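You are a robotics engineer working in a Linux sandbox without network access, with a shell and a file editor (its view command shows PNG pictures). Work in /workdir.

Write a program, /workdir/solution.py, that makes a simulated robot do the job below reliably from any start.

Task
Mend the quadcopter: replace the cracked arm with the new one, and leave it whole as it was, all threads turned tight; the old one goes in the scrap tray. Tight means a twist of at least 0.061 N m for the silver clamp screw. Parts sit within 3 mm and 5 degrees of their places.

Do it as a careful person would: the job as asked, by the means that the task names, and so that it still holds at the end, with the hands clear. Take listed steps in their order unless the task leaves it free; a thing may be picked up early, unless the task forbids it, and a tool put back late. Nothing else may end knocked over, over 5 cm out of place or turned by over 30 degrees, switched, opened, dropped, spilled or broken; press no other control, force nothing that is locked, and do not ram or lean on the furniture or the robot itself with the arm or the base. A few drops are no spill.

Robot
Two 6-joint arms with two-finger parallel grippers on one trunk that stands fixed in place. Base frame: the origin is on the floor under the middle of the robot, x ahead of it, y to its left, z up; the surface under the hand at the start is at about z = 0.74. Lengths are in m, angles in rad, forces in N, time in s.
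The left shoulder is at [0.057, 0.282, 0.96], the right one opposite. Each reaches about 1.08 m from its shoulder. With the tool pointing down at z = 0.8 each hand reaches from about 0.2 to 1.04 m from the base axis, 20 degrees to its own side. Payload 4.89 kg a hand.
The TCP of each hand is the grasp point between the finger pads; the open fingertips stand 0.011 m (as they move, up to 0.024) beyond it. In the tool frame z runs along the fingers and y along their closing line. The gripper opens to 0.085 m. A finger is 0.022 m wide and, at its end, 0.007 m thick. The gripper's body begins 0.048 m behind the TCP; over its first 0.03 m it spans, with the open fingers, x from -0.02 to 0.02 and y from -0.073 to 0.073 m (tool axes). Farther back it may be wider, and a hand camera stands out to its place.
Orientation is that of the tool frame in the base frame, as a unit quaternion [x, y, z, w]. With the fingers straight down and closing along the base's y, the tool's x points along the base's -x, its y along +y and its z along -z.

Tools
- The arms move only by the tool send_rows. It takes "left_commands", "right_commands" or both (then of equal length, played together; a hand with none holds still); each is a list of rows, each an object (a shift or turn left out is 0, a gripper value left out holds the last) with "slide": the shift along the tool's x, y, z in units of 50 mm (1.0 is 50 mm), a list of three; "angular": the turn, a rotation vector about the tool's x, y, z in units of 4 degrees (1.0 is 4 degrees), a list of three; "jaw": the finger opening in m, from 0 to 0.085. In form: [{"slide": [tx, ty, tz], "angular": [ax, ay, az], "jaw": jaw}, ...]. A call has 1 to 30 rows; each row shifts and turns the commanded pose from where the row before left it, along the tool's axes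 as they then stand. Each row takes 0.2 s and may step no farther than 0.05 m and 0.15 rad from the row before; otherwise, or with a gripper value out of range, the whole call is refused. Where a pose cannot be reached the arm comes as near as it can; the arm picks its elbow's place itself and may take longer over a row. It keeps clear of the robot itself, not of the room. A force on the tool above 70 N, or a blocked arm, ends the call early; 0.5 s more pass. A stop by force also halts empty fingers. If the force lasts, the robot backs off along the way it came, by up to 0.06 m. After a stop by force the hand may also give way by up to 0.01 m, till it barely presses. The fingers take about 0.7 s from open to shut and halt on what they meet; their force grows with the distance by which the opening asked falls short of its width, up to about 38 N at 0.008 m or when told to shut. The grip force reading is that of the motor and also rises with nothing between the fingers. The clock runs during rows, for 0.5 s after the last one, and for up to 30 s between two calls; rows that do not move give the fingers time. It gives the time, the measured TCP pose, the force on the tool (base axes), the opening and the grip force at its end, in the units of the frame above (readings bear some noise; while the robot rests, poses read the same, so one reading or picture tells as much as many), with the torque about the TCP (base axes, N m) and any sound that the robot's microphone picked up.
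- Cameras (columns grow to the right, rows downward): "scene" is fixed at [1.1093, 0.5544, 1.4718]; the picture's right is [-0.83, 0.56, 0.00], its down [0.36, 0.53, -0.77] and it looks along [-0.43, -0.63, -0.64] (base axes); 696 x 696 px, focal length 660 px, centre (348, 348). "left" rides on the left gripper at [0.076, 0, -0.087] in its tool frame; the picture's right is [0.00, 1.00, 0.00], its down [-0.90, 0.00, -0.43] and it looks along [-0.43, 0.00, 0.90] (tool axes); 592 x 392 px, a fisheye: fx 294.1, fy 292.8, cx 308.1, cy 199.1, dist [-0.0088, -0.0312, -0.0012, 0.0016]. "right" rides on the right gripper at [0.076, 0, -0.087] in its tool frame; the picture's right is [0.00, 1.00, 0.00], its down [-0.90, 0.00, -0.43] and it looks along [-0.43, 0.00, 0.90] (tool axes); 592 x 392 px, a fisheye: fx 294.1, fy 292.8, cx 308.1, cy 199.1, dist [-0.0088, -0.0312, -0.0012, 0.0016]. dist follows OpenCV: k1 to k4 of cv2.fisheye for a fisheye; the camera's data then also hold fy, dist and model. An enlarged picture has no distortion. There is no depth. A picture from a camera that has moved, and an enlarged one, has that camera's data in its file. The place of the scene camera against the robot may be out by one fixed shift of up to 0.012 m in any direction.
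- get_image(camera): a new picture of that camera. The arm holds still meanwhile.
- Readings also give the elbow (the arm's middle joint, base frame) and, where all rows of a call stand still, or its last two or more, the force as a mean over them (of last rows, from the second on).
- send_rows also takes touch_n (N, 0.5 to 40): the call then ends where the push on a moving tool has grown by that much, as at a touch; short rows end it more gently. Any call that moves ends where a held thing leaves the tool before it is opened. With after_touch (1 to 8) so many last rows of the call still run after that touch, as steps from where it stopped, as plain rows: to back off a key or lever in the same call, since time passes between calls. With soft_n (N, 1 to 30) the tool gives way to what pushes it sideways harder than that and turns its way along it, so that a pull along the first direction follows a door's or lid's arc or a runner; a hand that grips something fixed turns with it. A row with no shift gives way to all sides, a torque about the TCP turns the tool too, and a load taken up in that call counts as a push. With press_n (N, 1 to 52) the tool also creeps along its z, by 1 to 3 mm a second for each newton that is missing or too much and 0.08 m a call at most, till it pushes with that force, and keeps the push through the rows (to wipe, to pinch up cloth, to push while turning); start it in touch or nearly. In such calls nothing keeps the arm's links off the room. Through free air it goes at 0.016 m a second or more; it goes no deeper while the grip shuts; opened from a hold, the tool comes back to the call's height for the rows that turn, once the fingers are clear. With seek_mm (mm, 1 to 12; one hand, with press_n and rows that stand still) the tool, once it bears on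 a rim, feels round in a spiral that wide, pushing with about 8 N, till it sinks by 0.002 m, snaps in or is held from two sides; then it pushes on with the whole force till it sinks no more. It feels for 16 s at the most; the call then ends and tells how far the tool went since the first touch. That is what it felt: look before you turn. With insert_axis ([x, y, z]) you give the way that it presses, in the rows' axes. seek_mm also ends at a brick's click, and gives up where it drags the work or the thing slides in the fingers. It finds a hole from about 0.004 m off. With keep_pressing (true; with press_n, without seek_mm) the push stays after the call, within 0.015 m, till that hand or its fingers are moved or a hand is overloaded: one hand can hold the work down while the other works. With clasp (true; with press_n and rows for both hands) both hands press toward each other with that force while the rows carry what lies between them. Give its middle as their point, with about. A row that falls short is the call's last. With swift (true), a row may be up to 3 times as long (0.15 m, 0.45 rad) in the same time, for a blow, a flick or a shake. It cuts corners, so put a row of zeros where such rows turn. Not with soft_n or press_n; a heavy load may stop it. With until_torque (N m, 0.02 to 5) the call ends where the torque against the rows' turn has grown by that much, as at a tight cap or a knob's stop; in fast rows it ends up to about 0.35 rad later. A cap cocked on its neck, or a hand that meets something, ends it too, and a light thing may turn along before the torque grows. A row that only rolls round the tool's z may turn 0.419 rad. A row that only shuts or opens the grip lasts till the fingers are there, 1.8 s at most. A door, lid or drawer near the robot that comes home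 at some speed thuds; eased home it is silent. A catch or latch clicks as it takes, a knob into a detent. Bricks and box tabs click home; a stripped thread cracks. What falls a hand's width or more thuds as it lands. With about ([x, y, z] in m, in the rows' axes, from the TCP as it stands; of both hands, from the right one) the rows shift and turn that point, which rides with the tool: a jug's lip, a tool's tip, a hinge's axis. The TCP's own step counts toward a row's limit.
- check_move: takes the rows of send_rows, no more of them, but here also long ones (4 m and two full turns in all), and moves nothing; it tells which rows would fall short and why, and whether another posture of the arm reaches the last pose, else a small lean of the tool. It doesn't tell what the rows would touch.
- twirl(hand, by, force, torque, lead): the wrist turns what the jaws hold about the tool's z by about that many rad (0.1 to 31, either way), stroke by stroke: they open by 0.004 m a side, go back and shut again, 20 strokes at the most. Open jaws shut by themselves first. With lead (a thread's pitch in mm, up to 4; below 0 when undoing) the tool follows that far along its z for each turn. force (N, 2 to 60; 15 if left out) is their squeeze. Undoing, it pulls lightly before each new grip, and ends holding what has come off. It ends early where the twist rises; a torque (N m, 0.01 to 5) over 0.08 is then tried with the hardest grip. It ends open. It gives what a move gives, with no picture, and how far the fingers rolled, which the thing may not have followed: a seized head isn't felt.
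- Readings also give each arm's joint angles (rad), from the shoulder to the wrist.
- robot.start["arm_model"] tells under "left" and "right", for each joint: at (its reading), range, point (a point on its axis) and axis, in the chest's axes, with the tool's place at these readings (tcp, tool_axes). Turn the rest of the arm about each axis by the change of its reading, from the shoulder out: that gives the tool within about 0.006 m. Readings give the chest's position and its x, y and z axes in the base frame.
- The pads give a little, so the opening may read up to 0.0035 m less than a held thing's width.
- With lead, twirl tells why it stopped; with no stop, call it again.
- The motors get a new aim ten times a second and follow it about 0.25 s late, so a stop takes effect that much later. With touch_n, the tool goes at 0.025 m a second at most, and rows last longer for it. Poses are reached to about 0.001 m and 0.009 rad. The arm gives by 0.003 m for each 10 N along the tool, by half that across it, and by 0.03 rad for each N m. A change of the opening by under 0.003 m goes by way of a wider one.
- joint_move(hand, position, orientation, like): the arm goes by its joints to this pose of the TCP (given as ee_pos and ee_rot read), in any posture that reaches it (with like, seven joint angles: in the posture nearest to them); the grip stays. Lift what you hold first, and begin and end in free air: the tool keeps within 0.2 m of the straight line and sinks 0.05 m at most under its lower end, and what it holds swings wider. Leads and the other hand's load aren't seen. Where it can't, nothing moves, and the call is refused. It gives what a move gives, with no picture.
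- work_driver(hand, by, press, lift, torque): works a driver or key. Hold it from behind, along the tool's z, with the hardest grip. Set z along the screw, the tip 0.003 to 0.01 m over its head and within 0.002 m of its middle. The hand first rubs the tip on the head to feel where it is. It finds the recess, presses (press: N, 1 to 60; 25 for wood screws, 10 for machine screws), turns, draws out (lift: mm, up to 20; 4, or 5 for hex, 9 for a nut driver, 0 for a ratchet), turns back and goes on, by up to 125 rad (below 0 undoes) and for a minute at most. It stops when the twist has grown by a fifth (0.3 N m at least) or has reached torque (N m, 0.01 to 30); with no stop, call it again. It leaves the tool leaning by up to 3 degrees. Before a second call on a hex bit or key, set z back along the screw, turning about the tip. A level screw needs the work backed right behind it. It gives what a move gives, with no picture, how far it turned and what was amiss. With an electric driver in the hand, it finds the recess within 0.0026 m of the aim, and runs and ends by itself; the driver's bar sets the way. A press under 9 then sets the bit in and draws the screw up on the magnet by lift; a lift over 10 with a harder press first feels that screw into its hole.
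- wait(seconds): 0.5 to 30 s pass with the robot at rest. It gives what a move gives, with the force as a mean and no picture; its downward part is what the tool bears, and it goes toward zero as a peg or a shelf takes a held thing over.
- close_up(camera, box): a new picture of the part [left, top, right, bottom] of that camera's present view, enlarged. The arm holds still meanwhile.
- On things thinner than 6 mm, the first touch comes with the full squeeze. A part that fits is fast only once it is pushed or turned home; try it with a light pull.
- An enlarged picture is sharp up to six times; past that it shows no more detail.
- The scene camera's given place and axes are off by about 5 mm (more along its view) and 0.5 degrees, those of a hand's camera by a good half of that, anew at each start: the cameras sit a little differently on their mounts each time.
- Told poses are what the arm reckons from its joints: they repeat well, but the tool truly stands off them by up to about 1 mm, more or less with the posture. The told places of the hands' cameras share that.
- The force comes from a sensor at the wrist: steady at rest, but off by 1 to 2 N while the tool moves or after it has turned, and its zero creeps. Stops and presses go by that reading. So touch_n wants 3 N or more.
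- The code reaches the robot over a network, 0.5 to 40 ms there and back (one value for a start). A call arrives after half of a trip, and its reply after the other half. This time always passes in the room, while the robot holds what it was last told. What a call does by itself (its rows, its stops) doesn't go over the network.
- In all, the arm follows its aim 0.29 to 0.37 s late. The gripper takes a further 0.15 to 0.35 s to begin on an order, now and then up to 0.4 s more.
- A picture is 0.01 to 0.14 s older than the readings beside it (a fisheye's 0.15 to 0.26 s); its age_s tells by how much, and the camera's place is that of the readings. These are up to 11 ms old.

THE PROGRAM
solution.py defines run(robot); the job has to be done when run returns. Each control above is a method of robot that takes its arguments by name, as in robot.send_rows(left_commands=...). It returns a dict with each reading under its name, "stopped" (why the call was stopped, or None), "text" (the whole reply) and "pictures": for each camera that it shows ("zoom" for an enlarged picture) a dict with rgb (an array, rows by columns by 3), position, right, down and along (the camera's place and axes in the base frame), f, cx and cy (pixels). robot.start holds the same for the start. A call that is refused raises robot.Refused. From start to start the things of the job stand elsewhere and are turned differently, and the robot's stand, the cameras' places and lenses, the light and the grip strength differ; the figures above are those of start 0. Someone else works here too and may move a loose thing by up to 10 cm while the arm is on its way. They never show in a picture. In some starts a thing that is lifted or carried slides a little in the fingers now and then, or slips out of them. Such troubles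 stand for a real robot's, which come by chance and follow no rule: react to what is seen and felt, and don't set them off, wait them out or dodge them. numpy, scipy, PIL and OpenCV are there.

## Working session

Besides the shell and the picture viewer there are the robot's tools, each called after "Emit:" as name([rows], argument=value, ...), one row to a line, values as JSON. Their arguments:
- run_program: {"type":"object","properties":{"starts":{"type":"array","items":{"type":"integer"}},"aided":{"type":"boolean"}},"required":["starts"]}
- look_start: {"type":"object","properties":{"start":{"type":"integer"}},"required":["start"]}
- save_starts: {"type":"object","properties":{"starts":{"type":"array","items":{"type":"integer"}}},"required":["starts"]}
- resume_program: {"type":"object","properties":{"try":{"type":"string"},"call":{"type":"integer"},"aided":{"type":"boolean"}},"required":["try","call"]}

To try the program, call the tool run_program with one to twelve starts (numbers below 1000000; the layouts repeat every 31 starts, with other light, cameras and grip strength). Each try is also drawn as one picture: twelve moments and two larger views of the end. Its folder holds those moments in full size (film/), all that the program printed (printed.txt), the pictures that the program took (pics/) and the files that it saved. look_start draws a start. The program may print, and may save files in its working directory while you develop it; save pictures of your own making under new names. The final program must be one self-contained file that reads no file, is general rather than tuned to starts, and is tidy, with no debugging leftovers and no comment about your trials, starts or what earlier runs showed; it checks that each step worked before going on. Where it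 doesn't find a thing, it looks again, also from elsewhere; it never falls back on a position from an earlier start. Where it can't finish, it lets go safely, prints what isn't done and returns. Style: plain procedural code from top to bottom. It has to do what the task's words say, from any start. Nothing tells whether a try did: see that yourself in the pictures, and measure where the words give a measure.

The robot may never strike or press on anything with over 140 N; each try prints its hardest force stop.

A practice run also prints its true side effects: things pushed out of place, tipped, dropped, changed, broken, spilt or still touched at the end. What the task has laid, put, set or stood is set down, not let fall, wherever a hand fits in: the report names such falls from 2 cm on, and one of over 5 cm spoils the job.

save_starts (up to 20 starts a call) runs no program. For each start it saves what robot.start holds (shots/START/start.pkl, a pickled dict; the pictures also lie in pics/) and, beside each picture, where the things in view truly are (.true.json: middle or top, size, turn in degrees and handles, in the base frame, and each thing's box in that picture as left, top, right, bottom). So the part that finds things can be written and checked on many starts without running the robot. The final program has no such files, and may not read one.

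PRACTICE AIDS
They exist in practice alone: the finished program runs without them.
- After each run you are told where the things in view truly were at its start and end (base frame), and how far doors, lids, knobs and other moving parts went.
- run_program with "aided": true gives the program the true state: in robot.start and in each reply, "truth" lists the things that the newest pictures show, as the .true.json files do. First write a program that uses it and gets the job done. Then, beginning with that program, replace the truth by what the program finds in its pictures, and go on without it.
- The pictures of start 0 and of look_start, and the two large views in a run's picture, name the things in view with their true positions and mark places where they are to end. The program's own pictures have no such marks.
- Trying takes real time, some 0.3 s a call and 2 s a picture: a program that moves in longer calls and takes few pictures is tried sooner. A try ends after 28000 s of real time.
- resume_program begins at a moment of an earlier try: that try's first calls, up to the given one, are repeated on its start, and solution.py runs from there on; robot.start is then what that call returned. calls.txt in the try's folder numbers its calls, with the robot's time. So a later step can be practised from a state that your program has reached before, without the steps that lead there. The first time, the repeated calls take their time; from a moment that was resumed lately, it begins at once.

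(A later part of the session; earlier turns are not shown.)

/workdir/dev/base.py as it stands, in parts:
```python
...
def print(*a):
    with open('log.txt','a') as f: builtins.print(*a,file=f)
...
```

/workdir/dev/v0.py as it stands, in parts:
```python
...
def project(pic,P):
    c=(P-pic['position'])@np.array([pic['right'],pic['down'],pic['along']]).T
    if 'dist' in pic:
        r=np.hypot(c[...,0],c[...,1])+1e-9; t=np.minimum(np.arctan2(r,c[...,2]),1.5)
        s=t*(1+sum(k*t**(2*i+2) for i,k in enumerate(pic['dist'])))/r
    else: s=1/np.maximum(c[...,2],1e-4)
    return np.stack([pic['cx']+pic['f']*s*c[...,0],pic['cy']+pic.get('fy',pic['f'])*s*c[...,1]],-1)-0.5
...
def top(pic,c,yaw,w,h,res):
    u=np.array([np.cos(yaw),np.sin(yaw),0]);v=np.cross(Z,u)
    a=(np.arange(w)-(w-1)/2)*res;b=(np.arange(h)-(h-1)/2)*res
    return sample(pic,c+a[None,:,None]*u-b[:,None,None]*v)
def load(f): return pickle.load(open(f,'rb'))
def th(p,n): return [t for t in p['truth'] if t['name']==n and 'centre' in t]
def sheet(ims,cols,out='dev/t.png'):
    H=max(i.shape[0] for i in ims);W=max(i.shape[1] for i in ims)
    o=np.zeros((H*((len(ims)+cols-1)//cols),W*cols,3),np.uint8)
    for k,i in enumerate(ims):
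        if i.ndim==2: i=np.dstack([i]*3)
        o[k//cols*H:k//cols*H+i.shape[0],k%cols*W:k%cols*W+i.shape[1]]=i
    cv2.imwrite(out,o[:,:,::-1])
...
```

View /workdir/dev/t.png

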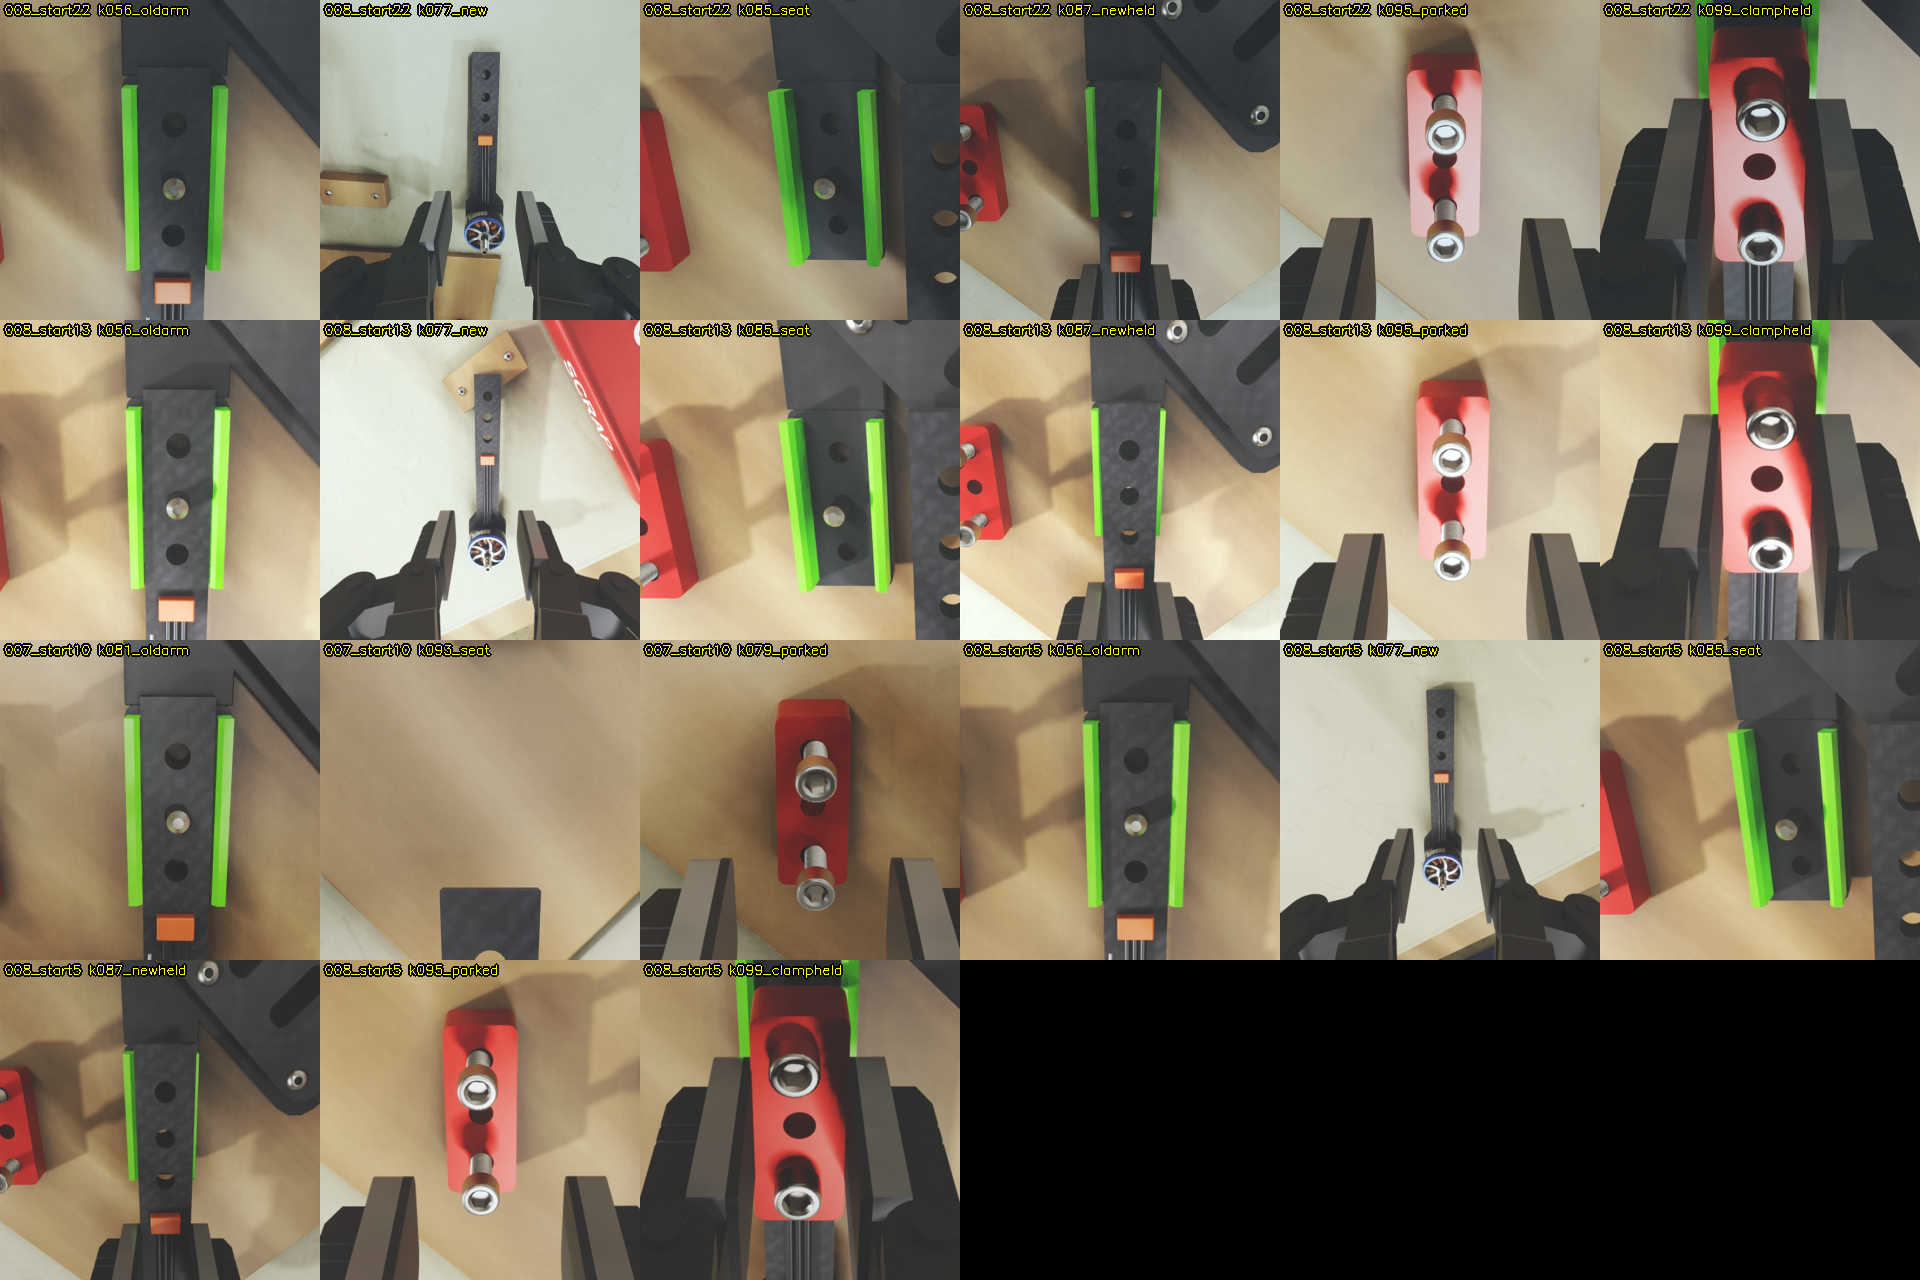

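```bash
cd /workdir; grep -v TRUTH runs/008_start1/log.txt | cut -c1-170 | sed -e 's/  */ /g' | awk 'NR<=24 || NR>=62' | head -60
```

```text
1 move err [ 0.5 0.7 -0.3] deg [ 0.2 -0.3 0. ] t 2.7 p [0.3505, -0.5493, 1.0497] F [-0.3, 0.3, 0.1] Tz -0.01 w 0.085 g 0.1 j6 -0.857 
2 move err [-0.2 -0.4 -0.2] deg [ 0.1 0.1 -0.1] t 5.1 p [0.8588, 0.0896, 0.9298] F [0.8, 0.7, -0.2] Tz -0.01 w 0.0605 g 0.2 j6 0.236 
4 move err [-0.4 -0.2 0.5] deg [ 0. 0. -0.1] t 6.0 p [0.8586, 0.0898, 0.8905] F [0.7, -0.1, 0.1] Tz -0.02 w 0.0605 g 0.1 j6 0.234 
c [0.859 0.09 0.78 ]
6 move err [-0.5 -0.2 -0.4] deg [ 0. 0. -0.1] t 7.1 p [0.8585, 0.0898, 0.8246] F [0.8, -0.3, 0.5] Tz 0.0 w 0.0605 g 0.2 j6 0.234 
8 move err [-0.4 -0.2 -0.5] deg [-0. 0.2 -0.3] t 8.6 p [0.8586, 0.0898, 0.8245] F [3.1, -1.7, 4.4] Tz -0.04 w 0.0605 g 0.2 j6 -1.339 
10 move err [-0.3 -0.2 -0.6] deg [ 0.2 0.1 -0.2] t 10.1 p [0.8587, 0.0898, 0.8244] F [4.2, -2.6, 5.7] Tz -0.02 w 0.0605 g 0.0 j6 -2.908 
12 move err [ 0.1 -0.2 -0.9] deg [ 0.2 0.1 -0. ] t 11.1 p [0.8591, 0.0898, 0.8891] F [4.3, -1.7, 5.9] Tz -0.06 w 0.0605 g 0.1 j6 -2.906 
14 rows err [-0.3 0.2 0. ] deg [-0.1 -0.1 -0.2] t 13.0 p [0.8457, 0.0902, 0.8] F [3.6, -1.9, 6.0] Tz -0.02 w 0.014 g 0.1 j6 -2.854 
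16 undo err [-0.1 -0. -0.2] deg [ 0. 0.1 -0.1] t 17.3 p [0.8459, 0.09, 0.8005] F [-3.1, 1.7, -6.0] Tz 0.0 w 0.007 g 30.8 j6 2.847 
17 back err [ 0. 0.1 -0. ] deg [ 0.2 0.3 -0.3] t 21.1 p [0.846, 0.0901, 0.8007] F [4.2, -2.2, 5.9] Tz -0.02 w 0.0133 g 0.0 j6 -2.854 
18 undo err [ 0. -0.1 0.1] deg [ 0.2 0.2 -0.1] t 25.4 p [0.846, 0.0899, 0.8015] F [-2.8, 2.8, -6.5] Tz 0.0 w 0.0082 g 31.0 j6 2.848 
19 back err [-0.1 -0.1 -0.2] deg [ 0.1 0.1 -0.2] t 29.4 p [0.8459, 0.0899, 0.8012] F [5.0, -2.1, 6.6] Tz -0.04 w 0.0133 g 0.0 j6 -2.854 
20 undo err [ 0. -0.1 -0.2] deg [ 0.1 0.1 -0. ] t 33.9 p [0.846, 0.0899, 0.802] F [-3.4, 1.6, -6.0] Tz 0.0 w 0.007 g 30.4 j6 2.85 
21 back err [ 0. -0.2 -0.2] deg [ 0.1 0.2 -0.3] t 37.9 p [0.846, 0.0898, 0.802] F [4.6, -2.5, 6.1] Tz -0.02 w 0.0133 g 0.0 j6 -2.855 
22 undo err [ 0.2 -0.1 -0.1] deg [0.2 0.2 0.1] t 42.2 p [0.8462, 0.0899, 0.8028] F [-2.8, 3.0, -6.3] Tz 0.02 w 0.0082 g 30.8 j6 2.85 
23 back err [ 0.1 -0.1 -0.3] deg [ 0.1 0.1 -0.2] t 46.2 p [0.8461, 0.0899, 0.8026] F [4.5, -2.0, 6.2] Tz -0.05 w 0.0133 g 0.0 j6 -2.854 
24 undo err [ 0.1 0.4 -0.6] deg [-0. -0.1 -0. ] t 50.5 p [0.8461, 0.0904, 0.803] F [-2.9, 2.3, -7.2] Tz 0.03 w 0.007 g 30.7 j6 2.848 
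25 move err [ 0.2 0.4 -0.8] deg [-0. -0.1 -0. ] t 51.7 p [0.8462, 0.0904, 0.8068] F [-3.1, 2.5, -6.9] Tz 0.03 w 0.007 g 31.1 j6 2.847 
27 rows err [ 0. 0.4 -1.2] deg [-0. -0.1 -0. ] t 53.2 p [0.846, 0.0904, 0.8188] F [-2.6, 2.9, -7.0] Tz 0.0 w 0.0144 g 0.0 j6 2.847 
28 rows err [-0.1 -0.4 -0.9] deg [0.2 0.2 0.2] t 57.5 p [0.8719, 0.0896, 0.7991] F [4.2, -2.7, 6.4] Tz -0.02 w 0.0144 g 0.0 j6 -2.847 
30 undo err [-0.4 -0.1 -0.8] deg [0.2 0.2 0.2] t 62.0 p [0.8716, 0.0899, 0.7999] F [-2.4, 1.5, -6.7] Tz 0.02 w 0.007 g 30.9 j6 2.854 
31 back err [-0.1 0.1 -0.6] deg [0.1 0.1 0.1] t 66.0 p [0.8719, 0.0901, 0.8001] F [4.2, -2.5, 6.0] Tz -0.05 w 0.0133 g 0.0 j6 -2.85 
32 undo err [ 0. -0.5 -0.7] deg [ 0. 0. -0.1] t 70.3 p [0.872, 0.0895, 0.8007] F [-1.8, -0.1, -6.7] Tz 0.0 w 0.0082 g 31.1 j6 2.847 
88 move err [-0.7 0.5 -0.2] deg [-0. 0.1 -0. ] t 154.4 p [0.8153, 0.0905, 0.7958] F [4.5, -3.6, 7.4] Tz -0.01 w 0.016 g 30.4 j6 -2.894 
89 move err [-0.1 -0.3 5.1] deg [-0. 0.2 -0. ] t 157.3 p [0.8159, 0.0897, 0.7791] F [0.8, 0.1, 2.1] Tz -0.06 w 0.016 g 31.4 j6 -2.894 ['stopped in row 12 (left hand): 
91 jaw err [-0.1 -0.3 0.1] deg [-0. 0.2 -0. ] t 159.1 p [0.8159, 0.0897, 0.7792] F [-0.1, 0.1, 0.2] Tz -0.03 w 0.0261 g 0.0 j6 -2.894 
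92 move err [-0.2 -0.1 -0.1] deg [-0. 0.1 -0. ] t 160.3 p [0.8158, 0.0899, 0.8199] F [0.4, -0.2, -0.2] Tz -0.03 w 0.0261 g 0.0 j6 -2.894 
94 move err [-1.2 -0.1 0.3] deg [-0.1 0.2 -0. ] t 161.4 p [0.8518, 0.1449, 0.8203] F [-0.7, 0.3, -0.1] Tz -0.03 w 0.0261 g 0.0 j6 -2.969 
96 move err [-0.7 0.2 0. ] deg [-0. 0.2 -0. ] t 163.1 p [0.8533, 0.1462, 0.774] F [0.0, 0.4, 0.5] Tz 0.0 w 0.0261 g 0.1 j6 -2.971 
97 jaw err [-0.7 0.2 0. ] deg [-0. 0.2 -0. ] t 164.3 p [0.8533, 0.1462, 0.774] F [0.2, 0.1, 0.9] Tz 0.01 w 0.016 g 30.6 j6 -2.971 
98 rows err [-0.2 0.1 -0.4] deg [-0. 0.2 -0. ] t 167.8 p [0.8588, 0.0901, 0.8056] F [0.2, 1.6, 0.5] Tz 0.01 w 0.016 g 30.5 j6 -2.906 
100 move err [-0.2 -0.1 8.6] deg [-0. 0.2 -0. ] t 170.1 p [0.8588, 0.0899, 0.7946] F [-0.4, -1.1, -0.9] Tz -0.04 w 0.016 g 31.3 j6 -2.906 ['stopped in row 9 (left hand
102 jaw err [-0.2 -0.1 0.2] deg [-0. 0.2 -0. ] t 171.4 p [0.8588, 0.0899, 0.7948] F [-0.2, -1.4, -0.5] Tz -0.04 w 0.0257 g 0.0 j6 -2.906 
103 move err [-0.3 -0. -0.6] deg [-0. 0.1 -0. ] t 172.8 p [0.8587, 0.09, 0.8244] F [0.2, -1.2, -0.5] Tz -0.01 w 0.0257 g 0.1 j6 -2.906 
105 rows err [-0.8 0.1 -1. ] deg [-0.1 0.1 -0.1] t 177.5 p [0.8712, 0.0901, 0.8025] F [-7.3, 3.7, -12.3] Tz 0.03 w 0.0137 g 0.1 j6 2.848 
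107 jaw err [-0.9 -0.4 0.6] deg [-0.1 0.1 -0.1] t 179.0 p [0.8711, 0.0896, 0.8041] F [-7.7, 3.1, -11.3] Tz 0.03 w 0.007 g 30.2 j6 2.848 
108 drive err [-0.1 0.5 2.4] deg [-0.2 -0.2 99.5] t 181.6 p [0.8719, 0.0905, 0.8052] F [4.9, -4.1, 10.9] Tz 0.02 w 0.0 g 21.0 j6 -0.265 ['stopped in row 11 (left hand):
110 still err [-0.1 0.5 2.4] deg [ 0.2 -0.2 1.7] t 182.6 p [0.8719, 0.0905, 0.8052] F [4.2, -4.0, 10.6] Tz -0.01 w 0.0 g 21.1 j6 -0.237 
111 tight err [-0.1 0.5 2.4] deg [ 0.1 -0.3 1.6] t 183.9 p [0.8719, 0.0905, 0.8052] F [5.3, -3.9, 9.7] Tz -0.05 w 0.0 g 20.7 j6 -0.267 
113 tight err [-0.1 0.6 2.4] deg [ 0. -0.3 1.7] t 185.2 p [0.8719, 0.0906, 0.8052] F [4.7, -3.9, 10.4] Tz -0.02 w 0.0 g 21.0 j6 -0.297 
115 rows err [0. 0.8 1.5] deg [ 0. -0.3 1.7] t 186.7 p [0.872, 0.0908, 0.8265] F [4.8, -3.0, 7.3] Tz -0.07 w 0.014 g 0.1 j6 -0.297 
116 rows err [-0.2 0.1 1.5] deg [ 0.2 -0.1 1.5] t 189.9 p [0.8458, 0.0901, 0.805] F [-0.5, -0.1, 0.1] Tz 0.0 w 0.014 g 0.1 j6 2.876 
118 jaw err [-0.3 -0.1 1.8] deg [ 0.1 -0. 1.5] t 191.4 p [0.8457, 0.0899, 0.8053] F [-0.1, -0.7, 1.1] Tz -0.02 w 0.0 g 21.7 j6 2.876 
119 drive err [0.1 0.1 2.3] deg [ 0.5 -0.3 -149.5] t 193.0 p [0.8461, 0.0901, 0.8051] F [1.6, -1.3, 4.9] Tz 0.04 w 0.0 g 21.1 j6 1.672 ['stopped in row 6 (left hand):
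121 still err [0. 0.1 2.2] deg [-0.1 -0.4 1.9] t 194.1 p [0.846, 0.0901, 0.805] F [0.9, -0.1, 4.7] Tz 0.01 w 0.0 g 21.5 j6 1.705 
122 tight err [-0.1 0.2 2. ] deg [-0.1 -0.4 1.7] t 195.4 p [0.8459, 0.0902, 0.8048] F [1.4, -0.7, 5.6] Tz -0.01 w 0.0 g 20.8 j6 1.672 
124 tight err [-0.2 0.4 2.3] deg [-0.1 -0.4 1.8] t 196.7 p [0.8458, 0.0904, 0.8051] F [0.7, -1.2, 5.2] Tz 0.0 w 0.0 g 20.6 j6 1.646 
126 tight err [-0.2 0.4 2.3] deg [-0.1 -0.5 1.5] t 198.2 p [0.8458, 0.0904, 0.8051] F [1.7, -0.4, 5.2] Tz 0.0 w 0.0 g 20.8 j6 1.59 
128 tight err [-0.2 0.4 2.3] deg [-0.1 -0.5 1.7] t 199.6 p [0.8458, 0.0904, 0.8051] F [0.9, -0.7, 5.4] Tz -0.02 w 0.0 g 21.2 j6 1.541 
130 tight err [0. 0.4 2.7] deg [-0.2 -0.5 1.6] t 201.3 p [0.846, 0.0904, 0.8055] F [1.8, -0.3, 5.3] Tz -0.03 w 0.0 g 20.8 j6 1.44 
132 tight err [0. 0.4 2.5] deg [-0.2 -0.5 1.6] t 203.0 p [0.846, 0.0904, 0.8053] F [1.9, -1.2, 5.1] Tz -0.03 w 0.0 g 20.3 j6 1.34 
134 tight err [0. 0.4 2.3] deg [ 0. -0.6 1.7] t 204.9 p [0.846, 0.0904, 0.8051] F [2.1, -1.4, 6.2] Tz -0.01 w 0.0 g 20.7 j6 1.145 
136 tight err [0.1 0.5 2.6] deg [-0.2 -0.5 1.7] t 207.4 p [0.8461, 0.0905, 0.8054] F [2.4, -1.8, 7.0] Tz -0.02 w 0.0 g 20.9 j6 0.841 
138 rows err [-0.4 0.5 1.6] deg [ 0.2 -0.4 1.7] t 208.9 p [0.8456, 0.0905, 0.8266] F [2.8, -2.4, 4.8] Tz -0.03 w 0.014 g 0.0 j6 0.843 
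139 move err [-0.4 0.6 1.7] deg [ 0.2 -0.4 1.7] t 209.9 p [0.8586, 0.0906, 0.8817] F [2.7, -1.8, 5.0] Tz -0.03 w 0.0499 g 0.1 j6 0.84 
```

```bash
cd /workdir; sed -n '/^def run/,$p' runs/009_start1/solution.py; for s in 17 4; do echo == $s; sed -e 's/  */ /g' runs/009_start$s/log.txt | sed -E 's/ err .* t ([0-9.]+) p \[[^]]*\] F \[[^]]*\]/ t \1/' | cut -c1-150 | head -48; done
```

```text
def run(robot):
    init(robot); h='left'
    t=thing(robot.start,'red arm clamp')[0]; c=np.array(t['centre']); c[2]=0.78; a=np.radians(t['yaw']); u=np.array([np.cos(a),np.sin(a),0])
    s=c+u*0.013; mid=azim(h,s); D=[]
    def rec(tag,r,n=1):
        T=[r['left_ft_torque'][2]]+[still(h)['left_ft_torque'][2] for i in range(n)]
        q=call('close_up',camera=h,box=[248,190,368,310]); sc=sorted(thing(q,'silver clamp screw'),key=lambda t:np.linalg.norm(np.array(t['centre'])[:2]-s[:2]))
        D.append(dict(tag=tag,j=r['left_joint angles'][-1],T=T,w=r['left_width'],g=r['left_finger_force'],yaw=sc[0]['yaw'] if sc else np.nan,cy=[x['yaw'] for x in thing(q,'red arm clamp')],stop=r['stopped'],z=r['left_ee_pos'][2],F=r['left_ft_force'])); pickle.dump(D,open('D.pkl','wb'))
    move('right',[0.35,-0.55,1.05])
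    send(h,leg(h,s+Z*0.04,mid+1.0,(0,0,0),jaw=0.014)+leg(h,s+Z*0.020,step=0.007))
    rec('shut',jaw(h,0.0))
    y=mid+1.0
    for i in range(22):
        y+=0.06; rec('undo',move(h,None,y),0)
    for i in range(50):
        y-=0.04; rec('slow',move(h,None,y))
    for sp in (0.05,0.15,0.41):
        send(h,[{'jaw':0.013}]+leg(h,None,mid+1.2)+[{'jaw':0.0}])
        rec(f'fast{sp}',move(h,None,mid-1.0,turn=max(sp,0.075)),0)
    for th in (0.06,0.08,0.1,0.12,0.14,0.17,0.2):
        send(h,[{'jaw':0.013}]+leg(h,None,mid+0.8)+leg(h,None,mid+0.6)); rec('ref',jaw(h,0.0))
        rec(f'until{th}',move(h,None,mid-0.6,turn=0.08,until_torque=th),0); S['cmd'][h]=(s+Z*0.02,)+S['cmd'][h][1:]
    send(h,[{'jaw':0.013}]+leg(h,None,mid)+[{'jaw':0.0}]+leg(h,None,mid+2)+[{'jaw':0.013}]+leg(h,None,mid))
    r=call('twirl',hand=h,by=6,force=40,lead=0.8,torque=0.09); brief('twirl',r); print(r['text'][-300:]); rec('twirl',r,0)
== 17
1 move t 2.9 Tz 0.02 w 0.0852 g 0.0 j6 -0.859 
2 rows t 5.9 Tz 0.02 w 0.0144 g 0.0 j6 0.995 
3 jaw t 7.1 Tz 0.02 w 0.008 g 20.4 j6 0.995 
4 still t 7.9 Tz 0.03 w 0.008 g 20.6 j6 0.995 
6 move t 8.7 Tz -0.02 w 0.008 g 20.7 j6 1.058 
8 move t 9.6 Tz 0.0 w 0.008 g 21.0 j6 1.119 
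10 move t 10.4 Tz 0.01 w 0.008 g 20.9 j6 1.178 
12 move t 11.3 Tz -0.01 w 0.008 g 21.2 j6 1.237 
14 move t 12.1 Tz -0.01 w 0.008 g 21.4 j6 1.3 
16 move t 12.9 Tz 0.01 w 0.008 g 20.8 j6 1.361 
18 move t 13.8 Tz 0.0 w 0.008 g 20.4 j6 1.417 
20 move t 14.7 Tz -0.01 w 0.008 g 21.1 j6 1.478 
22 move t 15.5 Tz 0.0 w 0.008 g 20.8 j6 1.539 
24 move t 16.4 Tz 0.0 w 0.008 g 20.7 j6 1.6 
26 move t 17.2 Tz 0.01 w 0.008 g 20.8 j6 1.66 
28 move t 18.1 Tz -0.01 w 0.008 g 20.8 j6 1.717 
30 move t 18.9 Tz 0.01 w 0.008 g 20.7 j6 1.778 
32 move t 19.8 Tz 0.0 w 0.008 g 20.9 j6 1.84 
34 move t 20.6 Tz 0.0 w 0.008 g 21.1 j6 1.899 
36 move t 21.5 Tz 0.0 w 0.008 g 20.7 j6 1.96 
38 move t 22.3 Tz -0.02 w 0.008 g 20.4 j6 2.021 
40 move t 23.2 Tz 0.01 w 0.008 g 20.9 j6 2.08 
42 move t 24.0 Tz 0.03 w 0.008 g 21.1 j6 2.142 
44 move t 24.9 Tz 0.03 w 0.008 g 20.3 j6 2.199 
46 move t 25.7 Tz 0.02 w 0.008 g 20.7 j6 2.26 
48 move t 26.6 Tz 0.01 w 0.008 g 21.2 j6 2.318 
50 move t 27.4 Tz 0.04 w 0.008 g 21.4 j6 2.285 
51 still t 28.2 Tz 0.04 w 0.008 g 20.9 j6 2.285 
53 move t 29.1 Tz 0.04 w 0.008 g 20.5 j6 2.244 
54 still t 29.9 Tz 0.03 w 0.008 g 21.1 j6 2.244 
56 move t 30.7 Tz 0.01 w 0.008 g 21.6 j6 2.201 
57 still t 31.5 Tz 0.02 w 0.008 g 21.0 j6 2.199 
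59 move t 32.4 Tz 0.02 w 0.008 g 20.9 j6 2.162 
60 still t 33.2 Tz 0.02 w 0.008 g 21.0 j6 2.162 
62 move t 34.0 Tz 0.03 w 0.008 g 20.7 j6 2.122 
63 still t 34.9 Tz 0.02 w 0.008 g 21.0 j6 2.122 
65 move t 35.7 Tz 0.02 w 0.008 g 20.9 j6 2.086 
66 still t 36.5 Tz 0.02 w 0.008 g 20.4 j6 2.086 
68 move t 37.4 Tz 0.02 w 0.008 g 21.3 j6 2.042 
69 still t 38.2 Tz 0.03 w 0.008 g 20.5 j6 2.04 
71 move t 39.0 Tz 0.03 w 0.008 g 20.1 j6 2.004 
72 still t 39.8 Tz 0.03 w 0.008 g 20.7 j6 2.004 
74 move t 40.7 Tz 0.05 w 0.008 g 21.2 j6 1.963 
75 still t 41.5 Tz 0.04 w 0.008 g 21.3 j6 1.963 
77 move t 42.3 Tz 0.02 w 0.008 g 21.0 j6 1.925 
78 still t 43.1 Tz 0.02 w 0.008 g 20.6 j6 1.92 
80 move t 44.0 Tz 0.02 w 0.008 g 20.5 j6 1.887 
81 still t 44.8 Tz 0.03 w 0.008 g 21.1 j6 1.887 
== 4
1 move t 2.5 Tz -0.01 w 0.0853 g 0.1 j6 -0.86 
2 rows t 5.3 Tz 0.04 w 0.014 g 0.0 j6 0.995 
3 jaw t 6.5 Tz 0.03 w 0.008 g 20.2 j6 0.995 
4 still t 7.3 Tz 0.04 w 0.008 g 20.6 j6 0.995 
6 move t 8.1 Tz 0.01 w 0.008 g 20.7 j6 1.061 
8 move t 9.0 Tz 0.04 w 0.008 g 20.6 j6 1.117 
10 move t 9.8 Tz 0.03 w 0.008 g 20.8 j6 1.176 
12 move t 10.6 Tz 0.03 w 0.008 g 21.1 j6 1.241 
14 move t 11.5 Tz 0.04 w 0.008 g 21.0 j6 1.299 
16 move t 12.3 Tz 0.04 w 0.008 g 20.6 j6 1.358 
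18 move t 13.1 Tz 0.03 w 0.008 g 21.0 j6 1.419 
20 move t 13.9 Tz 0.03 w 0.008 g 20.5 j6 1.477 
22 move t 14.8 Tz 0.05 w 0.008 g 20.8 j6 1.534 
24 move t 15.6 Tz 0.04 w 0.008 g 20.6 j6 1.595 
26 move t 16.4 Tz 0.05 w 0.008 g 20.8 j6 1.662 
28 move t 17.2 Tz 0.03 w 0.008 g 20.9 j6 1.716 
30 move t 18.1 Tz 0.05 w 0.008 g 20.8 j6 1.778 
32 move t 18.9 Tz 0.05 w 0.008 g 21.1 j6 1.836 
34 move t 19.7 Tz 0.03 w 0.008 g 20.5 j6 1.895 
36 move t 20.6 Tz 0.04 w 0.008 g 20.8 j6 1.958 
38 move t 21.4 Tz 0.04 w 0.008 g 21.0 j6 2.019 
40 move t 22.2 Tz 0.05 w 0.008 g 20.3 j6 2.079 
42 move t 23.0 Tz 0.05 w 0.008 g 20.5 j6 2.14 
44 move t 24.1 Tz 0.06 w 0.008 g 21.0 j6 2.204 
46 move t 24.9 Tz 0.06 w 0.008 g 20.5 j6 2.26 
48 move t 25.7 Tz 0.06 w 0.008 g 21.0 j6 2.318 
50 move t 26.6 Tz 0.06 w 0.008 g 20.9 j6 2.285 
51 still t 27.4 Tz 0.05 w 0.008 g 20.5 j6 2.283 
53 move t 28.2 Tz 0.05 w 0.008 g 20.7 j6 2.241 
54 still t 29.0 Tz 0.06 w 0.008 g 20.4 j6 2.241 
56 move t 29.8 Tz 0.08 w 0.008 g 21.1 j6 2.199 
57 still t 30.6 Tz 0.07 w 0.008 g 20.6 j6 2.199 
59 move t 31.5 Tz 0.06 w 0.008 g 21.3 j6 2.162 
60 still t 32.3 Tz 0.06 w 0.008 g 20.8 j6 2.164 
62 move t 33.1 Tz 0.05 w 0.008 g 20.8 j6 2.124 
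63 still t 33.9 Tz 0.05 w 0.008 g 20.8 j6 2.124 
65 move t 34.8 Tz 0.06 w 0.008 g 21.2 j6 2.077 
66 still t 35.6 Tz 0.05 w 0.008 g 21.3 j6 2.077 
68 move t 36.4 Tz 0.05 w 0.008 g 21.2 j6 2.04 
69 still t 37.2 Tz 0.05 w 0.008 g 20.7 j6 2.04 
71 move t 38.1 Tz 0.06 w 0.008 g 20.8 j6 2.0 
72 still t 38.9 Tz 0.05 w 0.008 g 20.7 j6 2.0 
74 move t 39.7 Tz 0.07 w 0.008 g 20.7 j6 1.96 
75 still t 40.5 Tz 0.06 w 0.008 g 20.8 j6 1.96 
77 move t 41.4 Tz 0.05 w 0.008 g 20.5 j6 1.923 
78 still t 42.2 Tz 0.05 w 0.008 g 20.5 j6 1.923 
80 move t 43.0 Tz 0.06 w 0.008 g 21.5 j6 1.883 
81 still t 43.8 Tz 0.05 w 0.008 g 20.9 j6 1.883 
```

```bash
cd /workdir; python - <<'E'
import pickle,numpy as np
for s in (17,4,1,5):
    D=pickle.load(open(f'runs/009_start{s}/D.pkl','rb'))
    y0=D[0]['yaw']
    print('==',s,'grip',D[0]['g'],'yaw0',y0)
    sl=[d for d in D if d['tag']=='slow']
    print(' slow',' '.join(f"{np.mean(d['T']):.2f}/{d['yaw']-y0:.0f}" for d in sl[26::2]))
    for d in D:
        if d['tag'] not in('undo','slow','shut'): print(f"  {d['tag']} j{d['j']:.2f} T{np.mean(d['T']):.2f} w{d['w']*1e3:.1f} y{d['yaw']-y0:.0f} {'STOP' if d['stop'] else ''}",end=';')
    print()
E
```

```text
== 17 grip 20.4 yaw0 -135.0
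 slow 0.00/14 0.01/9 0.01/5 0.01/0 -0.01/0 0.01/0 0.00/0 -0.04/0 -0.04/1 -0.02/2 0.02/0 0.01/-3
  fast0.05 j-0.99 T0.02 w7.6 y-18 ;  fast0.15 j-0.99 T0.00 w7.2 y-20 ;  fast0.41 j-0.99 T0.01 w7.2 y-21 ;  ref j0.61 T0.00 w8.0 y-21 ;  until0.06 j0.05 T-0.02 w7.2 y-21 STOP;  ref j0.60 T-0.01 w8.0 y-21 ;  until0.08 j0.04 T0.00 w7.2 y-21 STOP;  ref j0.60 T-0.01 w8.0 y-21 ;  until0.1 j-0.01 T0.05 w7.6 y-22 STOP;  ref j0.60 T0.00 w8.0 y-22 ;  until0.12 j-0.60 T-0.02 w8.0 y-23 ;  ref j0.60 T0.02 w8.0 y-23 ;  until0.14 j-0.60 T-0.02 w8.0 y-24 ;  ref j0.60 T-0.03 w8.0 y-24 ;  until0.17 j-0.60 T0.00 w8.0 y-25 ;  ref j0.60 T0.04 w8.0 y-25 ;  until0.2 j-0.60 T0.00 w8.0 y-25 ;  twirl j0.15 T-0.03 w13.6 y-23 ;
== 4 grip 20.2 yaw0 -135.0
 slow 0.05/14 0.05/9 0.05/5 0.04/4 0.04/4 0.01/4 0.01/4 -0.01/6 0.02/5 0.01/2 0.04/-2 0.04/-6
  fast0.05 j-1.00 T0.01 w7.5 y-19 ;  fast0.15 j-0.99 T0.01 w7.5 y-21 ;  fast0.41 j-0.99 T0.02 w7.3 y-22 ;  ref j0.60 T0.01 w8.0 y-22 ;  until0.06 j0.06 T-0.02 w7.3 y-22 STOP;  ref j0.60 T-0.01 w8.0 y-22 ;  until0.08 j0.05 T-0.01 w7.3 y-22 STOP;  ref j0.60 T0.00 w8.0 y-22 ;  until0.1 j-0.60 T-0.06 w8.0 y-23 ;  ref j0.60 T0.00 w8.0 y-23 ;  until0.12 j-0.60 T-0.05 w8.0 y-24 ;  ref j0.59 T0.01 w8.0 y-24 ;  until0.14 j-0.60 T-0.06 w8.0 y-25 ;  ref j0.60 T-0.01 w8.0 y-25 ;  until0.17 j-0.60 T-0.05 w8.0 y-25 ;  ref j0.60 T-0.01 w8.0 y-25 ;  until0.2 j-0.60 T-0.04 w8.0 y-26 ;  twirl j-0.98 T-0.05 w13.5 y-20 STOP;
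== 1 grip 31.1 yaw0 -135.0
 slow 0.04/14 0.03/9 0.00/5 0.03/1 0.01/-3 0.03/-4 0.01/-4 -0.04/-4 -0.02/-4 -0.01/-3 0.01/-4 0.02/-8
  fast0.05 j-1.00 T-0.05 w7.4 y-31 ;  fast0.15 j-1.00 T-0.05 w7.4 y-33 ;  fast0.41 j-1.00 T-0.04 w7.4 y-35 ;  ref j0.61 T0.01 w8.2 y-35 ;  until0.06 j0.59 T-0.03 w8.2 y-35 STOP;  ref j0.60 T0.02 w8.2 y-35 ;  until0.08 j0.58 T-0.03 w8.2 y-35 STOP;  ref j0.61 T0.03 w8.2 y-35 ;  until0.1 j-0.29 T-0.03 w7.4 y-36 STOP;  ref j0.60 T-0.01 w8.2 y-36 ;  until0.12 j-0.21 T0.01 w7.0 y-36 STOP;  ref j0.59 T0.06 w8.2 y-36 ;  until0.14 j-0.60 T0.02 w8.2 y-38 ;  ref j0.60 T0.01 w8.2 y-38 ;  until0.17 j-0.60 T0.04 w8.2 y-39 ;  ref j0.61 T0.04 w8.2 y-39 ;  until0.2 j-0.60 T0.06 w8.2 y-40 ;  twirl j0.20 T-0.04 w13.3 y-18 STOP;
== 5 grip 36.7 yaw0 -135.0
 slow -0.03/21 -0.04/22 -0.01/25 -0.01/21 0.00/18 0.01/13 0.01/10 0.01/5 0.01/1 0.03/-3 0.06/-7 0.04/-11
  fast0.05 j-0.99 T0.02 w7.5 y-35 ;  fast0.15 j-1.00 T0.01 w7.5 y-37 ;  fast0.41 j-1.00 T0.01 w7.5 y-40 ;  ref j0.61 T0.04 w8.2 y-40 ;  until0.06 j0.60 T-0.03 w8.2 y-40 STOP;  ref j0.61 T0.03 w8.2 y-40 ;  until0.08 j0.60 T-0.03 w8.2 y-40 STOP;  ref j0.61 T0.03 w8.2 y-40 ;  until0.1 j0.52 T-0.05 w8.2 y-40 STOP;  ref j0.61 T0.02 w8.2 y-40 ;  until0.12 j-0.19 T0.00 w7.1 y-41 STOP;  ref j0.60 T0.01 w8.2 y-41 ;  until0.14 j-0.21 T0.03 w7.1 y-41 STOP;  ref j0.60 T0.03 w8.2 y-42 ;  until0.17 j-0.25 T0.03 w7.5 y-42 STOP;  ref j0.61 T0.03 w8.2 y-42 ;  until0.2 j-0.59 T0.14 w8.2 y-44 ;  twirl j0.29 T0.01 w13.3 y-18 STOP;
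```

```bash
cd /workdir; python - <<'E'
import sys; sys.path.insert(0,'dev')
from v0 import *
ims=[]
def grid(im,res):
    im=np.ascontiguousarray(im);h,w=im.shape[:2]
    for k in range(-20,21):
        x=int(round((w-1)/2+k*0.01/res))
        if 0<=x<w: cv2.line(im,(x,0),(x,14),(0,0,255),1); cv2.putText(im,str(k*10+41),(x+2,26),0,0.4,(0,0,255),1)
    return im
for f,z,n in [('008_start0/k083_newheld',-0.008,'new arm'),('008_start13/k077_new',-0.008,'new arm'),('008_start0/k056_oldarm',-0.008,'cracked arm'),('008_start0/k003_over',-0.008,'cracked arm'),('008_start0/k073_newwide',-0.008,'new arm')]:
    p=load(f'runs/{f}.pkl'); t=th(p,n)[0]; c=np.array(t['centre']);c[2]+=z
    print(f,p['position']-c,t)
    ims.append(grid(top(p,c,np.radians(t['yaw']),1700,360,0.0001),0.0001))
sheet(ims,1)
E
```

```text
008_start0/k083_newheld [-0.0423  0.0621  0.1025] {'name': 'new arm', 'centre': [0.625, 0.045, 0.853], 'size': [0.132, 0.028, 0.052], 'yaw': -56.0, 'tilt': 1, 'foot_top_z': [0.826, 0.879]}
008_start13/k077_new [0.0716 0.0132 0.1636] {'name': 'new arm', 'centre': [0.638, -0.128, 0.766], 'size': [0.132, 0.028, 0.052], 'yaw': -170.0, 'tilt': 0, 'foot_top_z': [0.74, 0.792]}
008_start0/k056_oldarm [0.0743 0.0004 0.1437] {'name': 'cracked arm', 'centre': [0.783, 0.054, 0.772], 'size': [0.132, 0.028, 0.052], 'yaw': -180.0, 'tilt': 0, 'foot_top_z': [0.746, 0.798]}
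008_start0/k003_over [-0.0356 -0.0006  0.2539] {'name': 'cracked arm', 'centre': [0.783, 0.054, 0.772], 'size': [0.132, 0.028, 0.052], 'yaw': 180.0, 'tilt': 0, 'foot_top_z': [0.746, 0.798]}
008_start0/k073_newwide [0.0712 0.0275 0.2552] {'name': 'new arm', 'centre': [0.625, 0.044, 0.761], 'size': [0.132, 0.028, 0.052], 'yaw': -56.0, 'tilt': 6, 'foot_top_z': [0.729, 0.794]}
```

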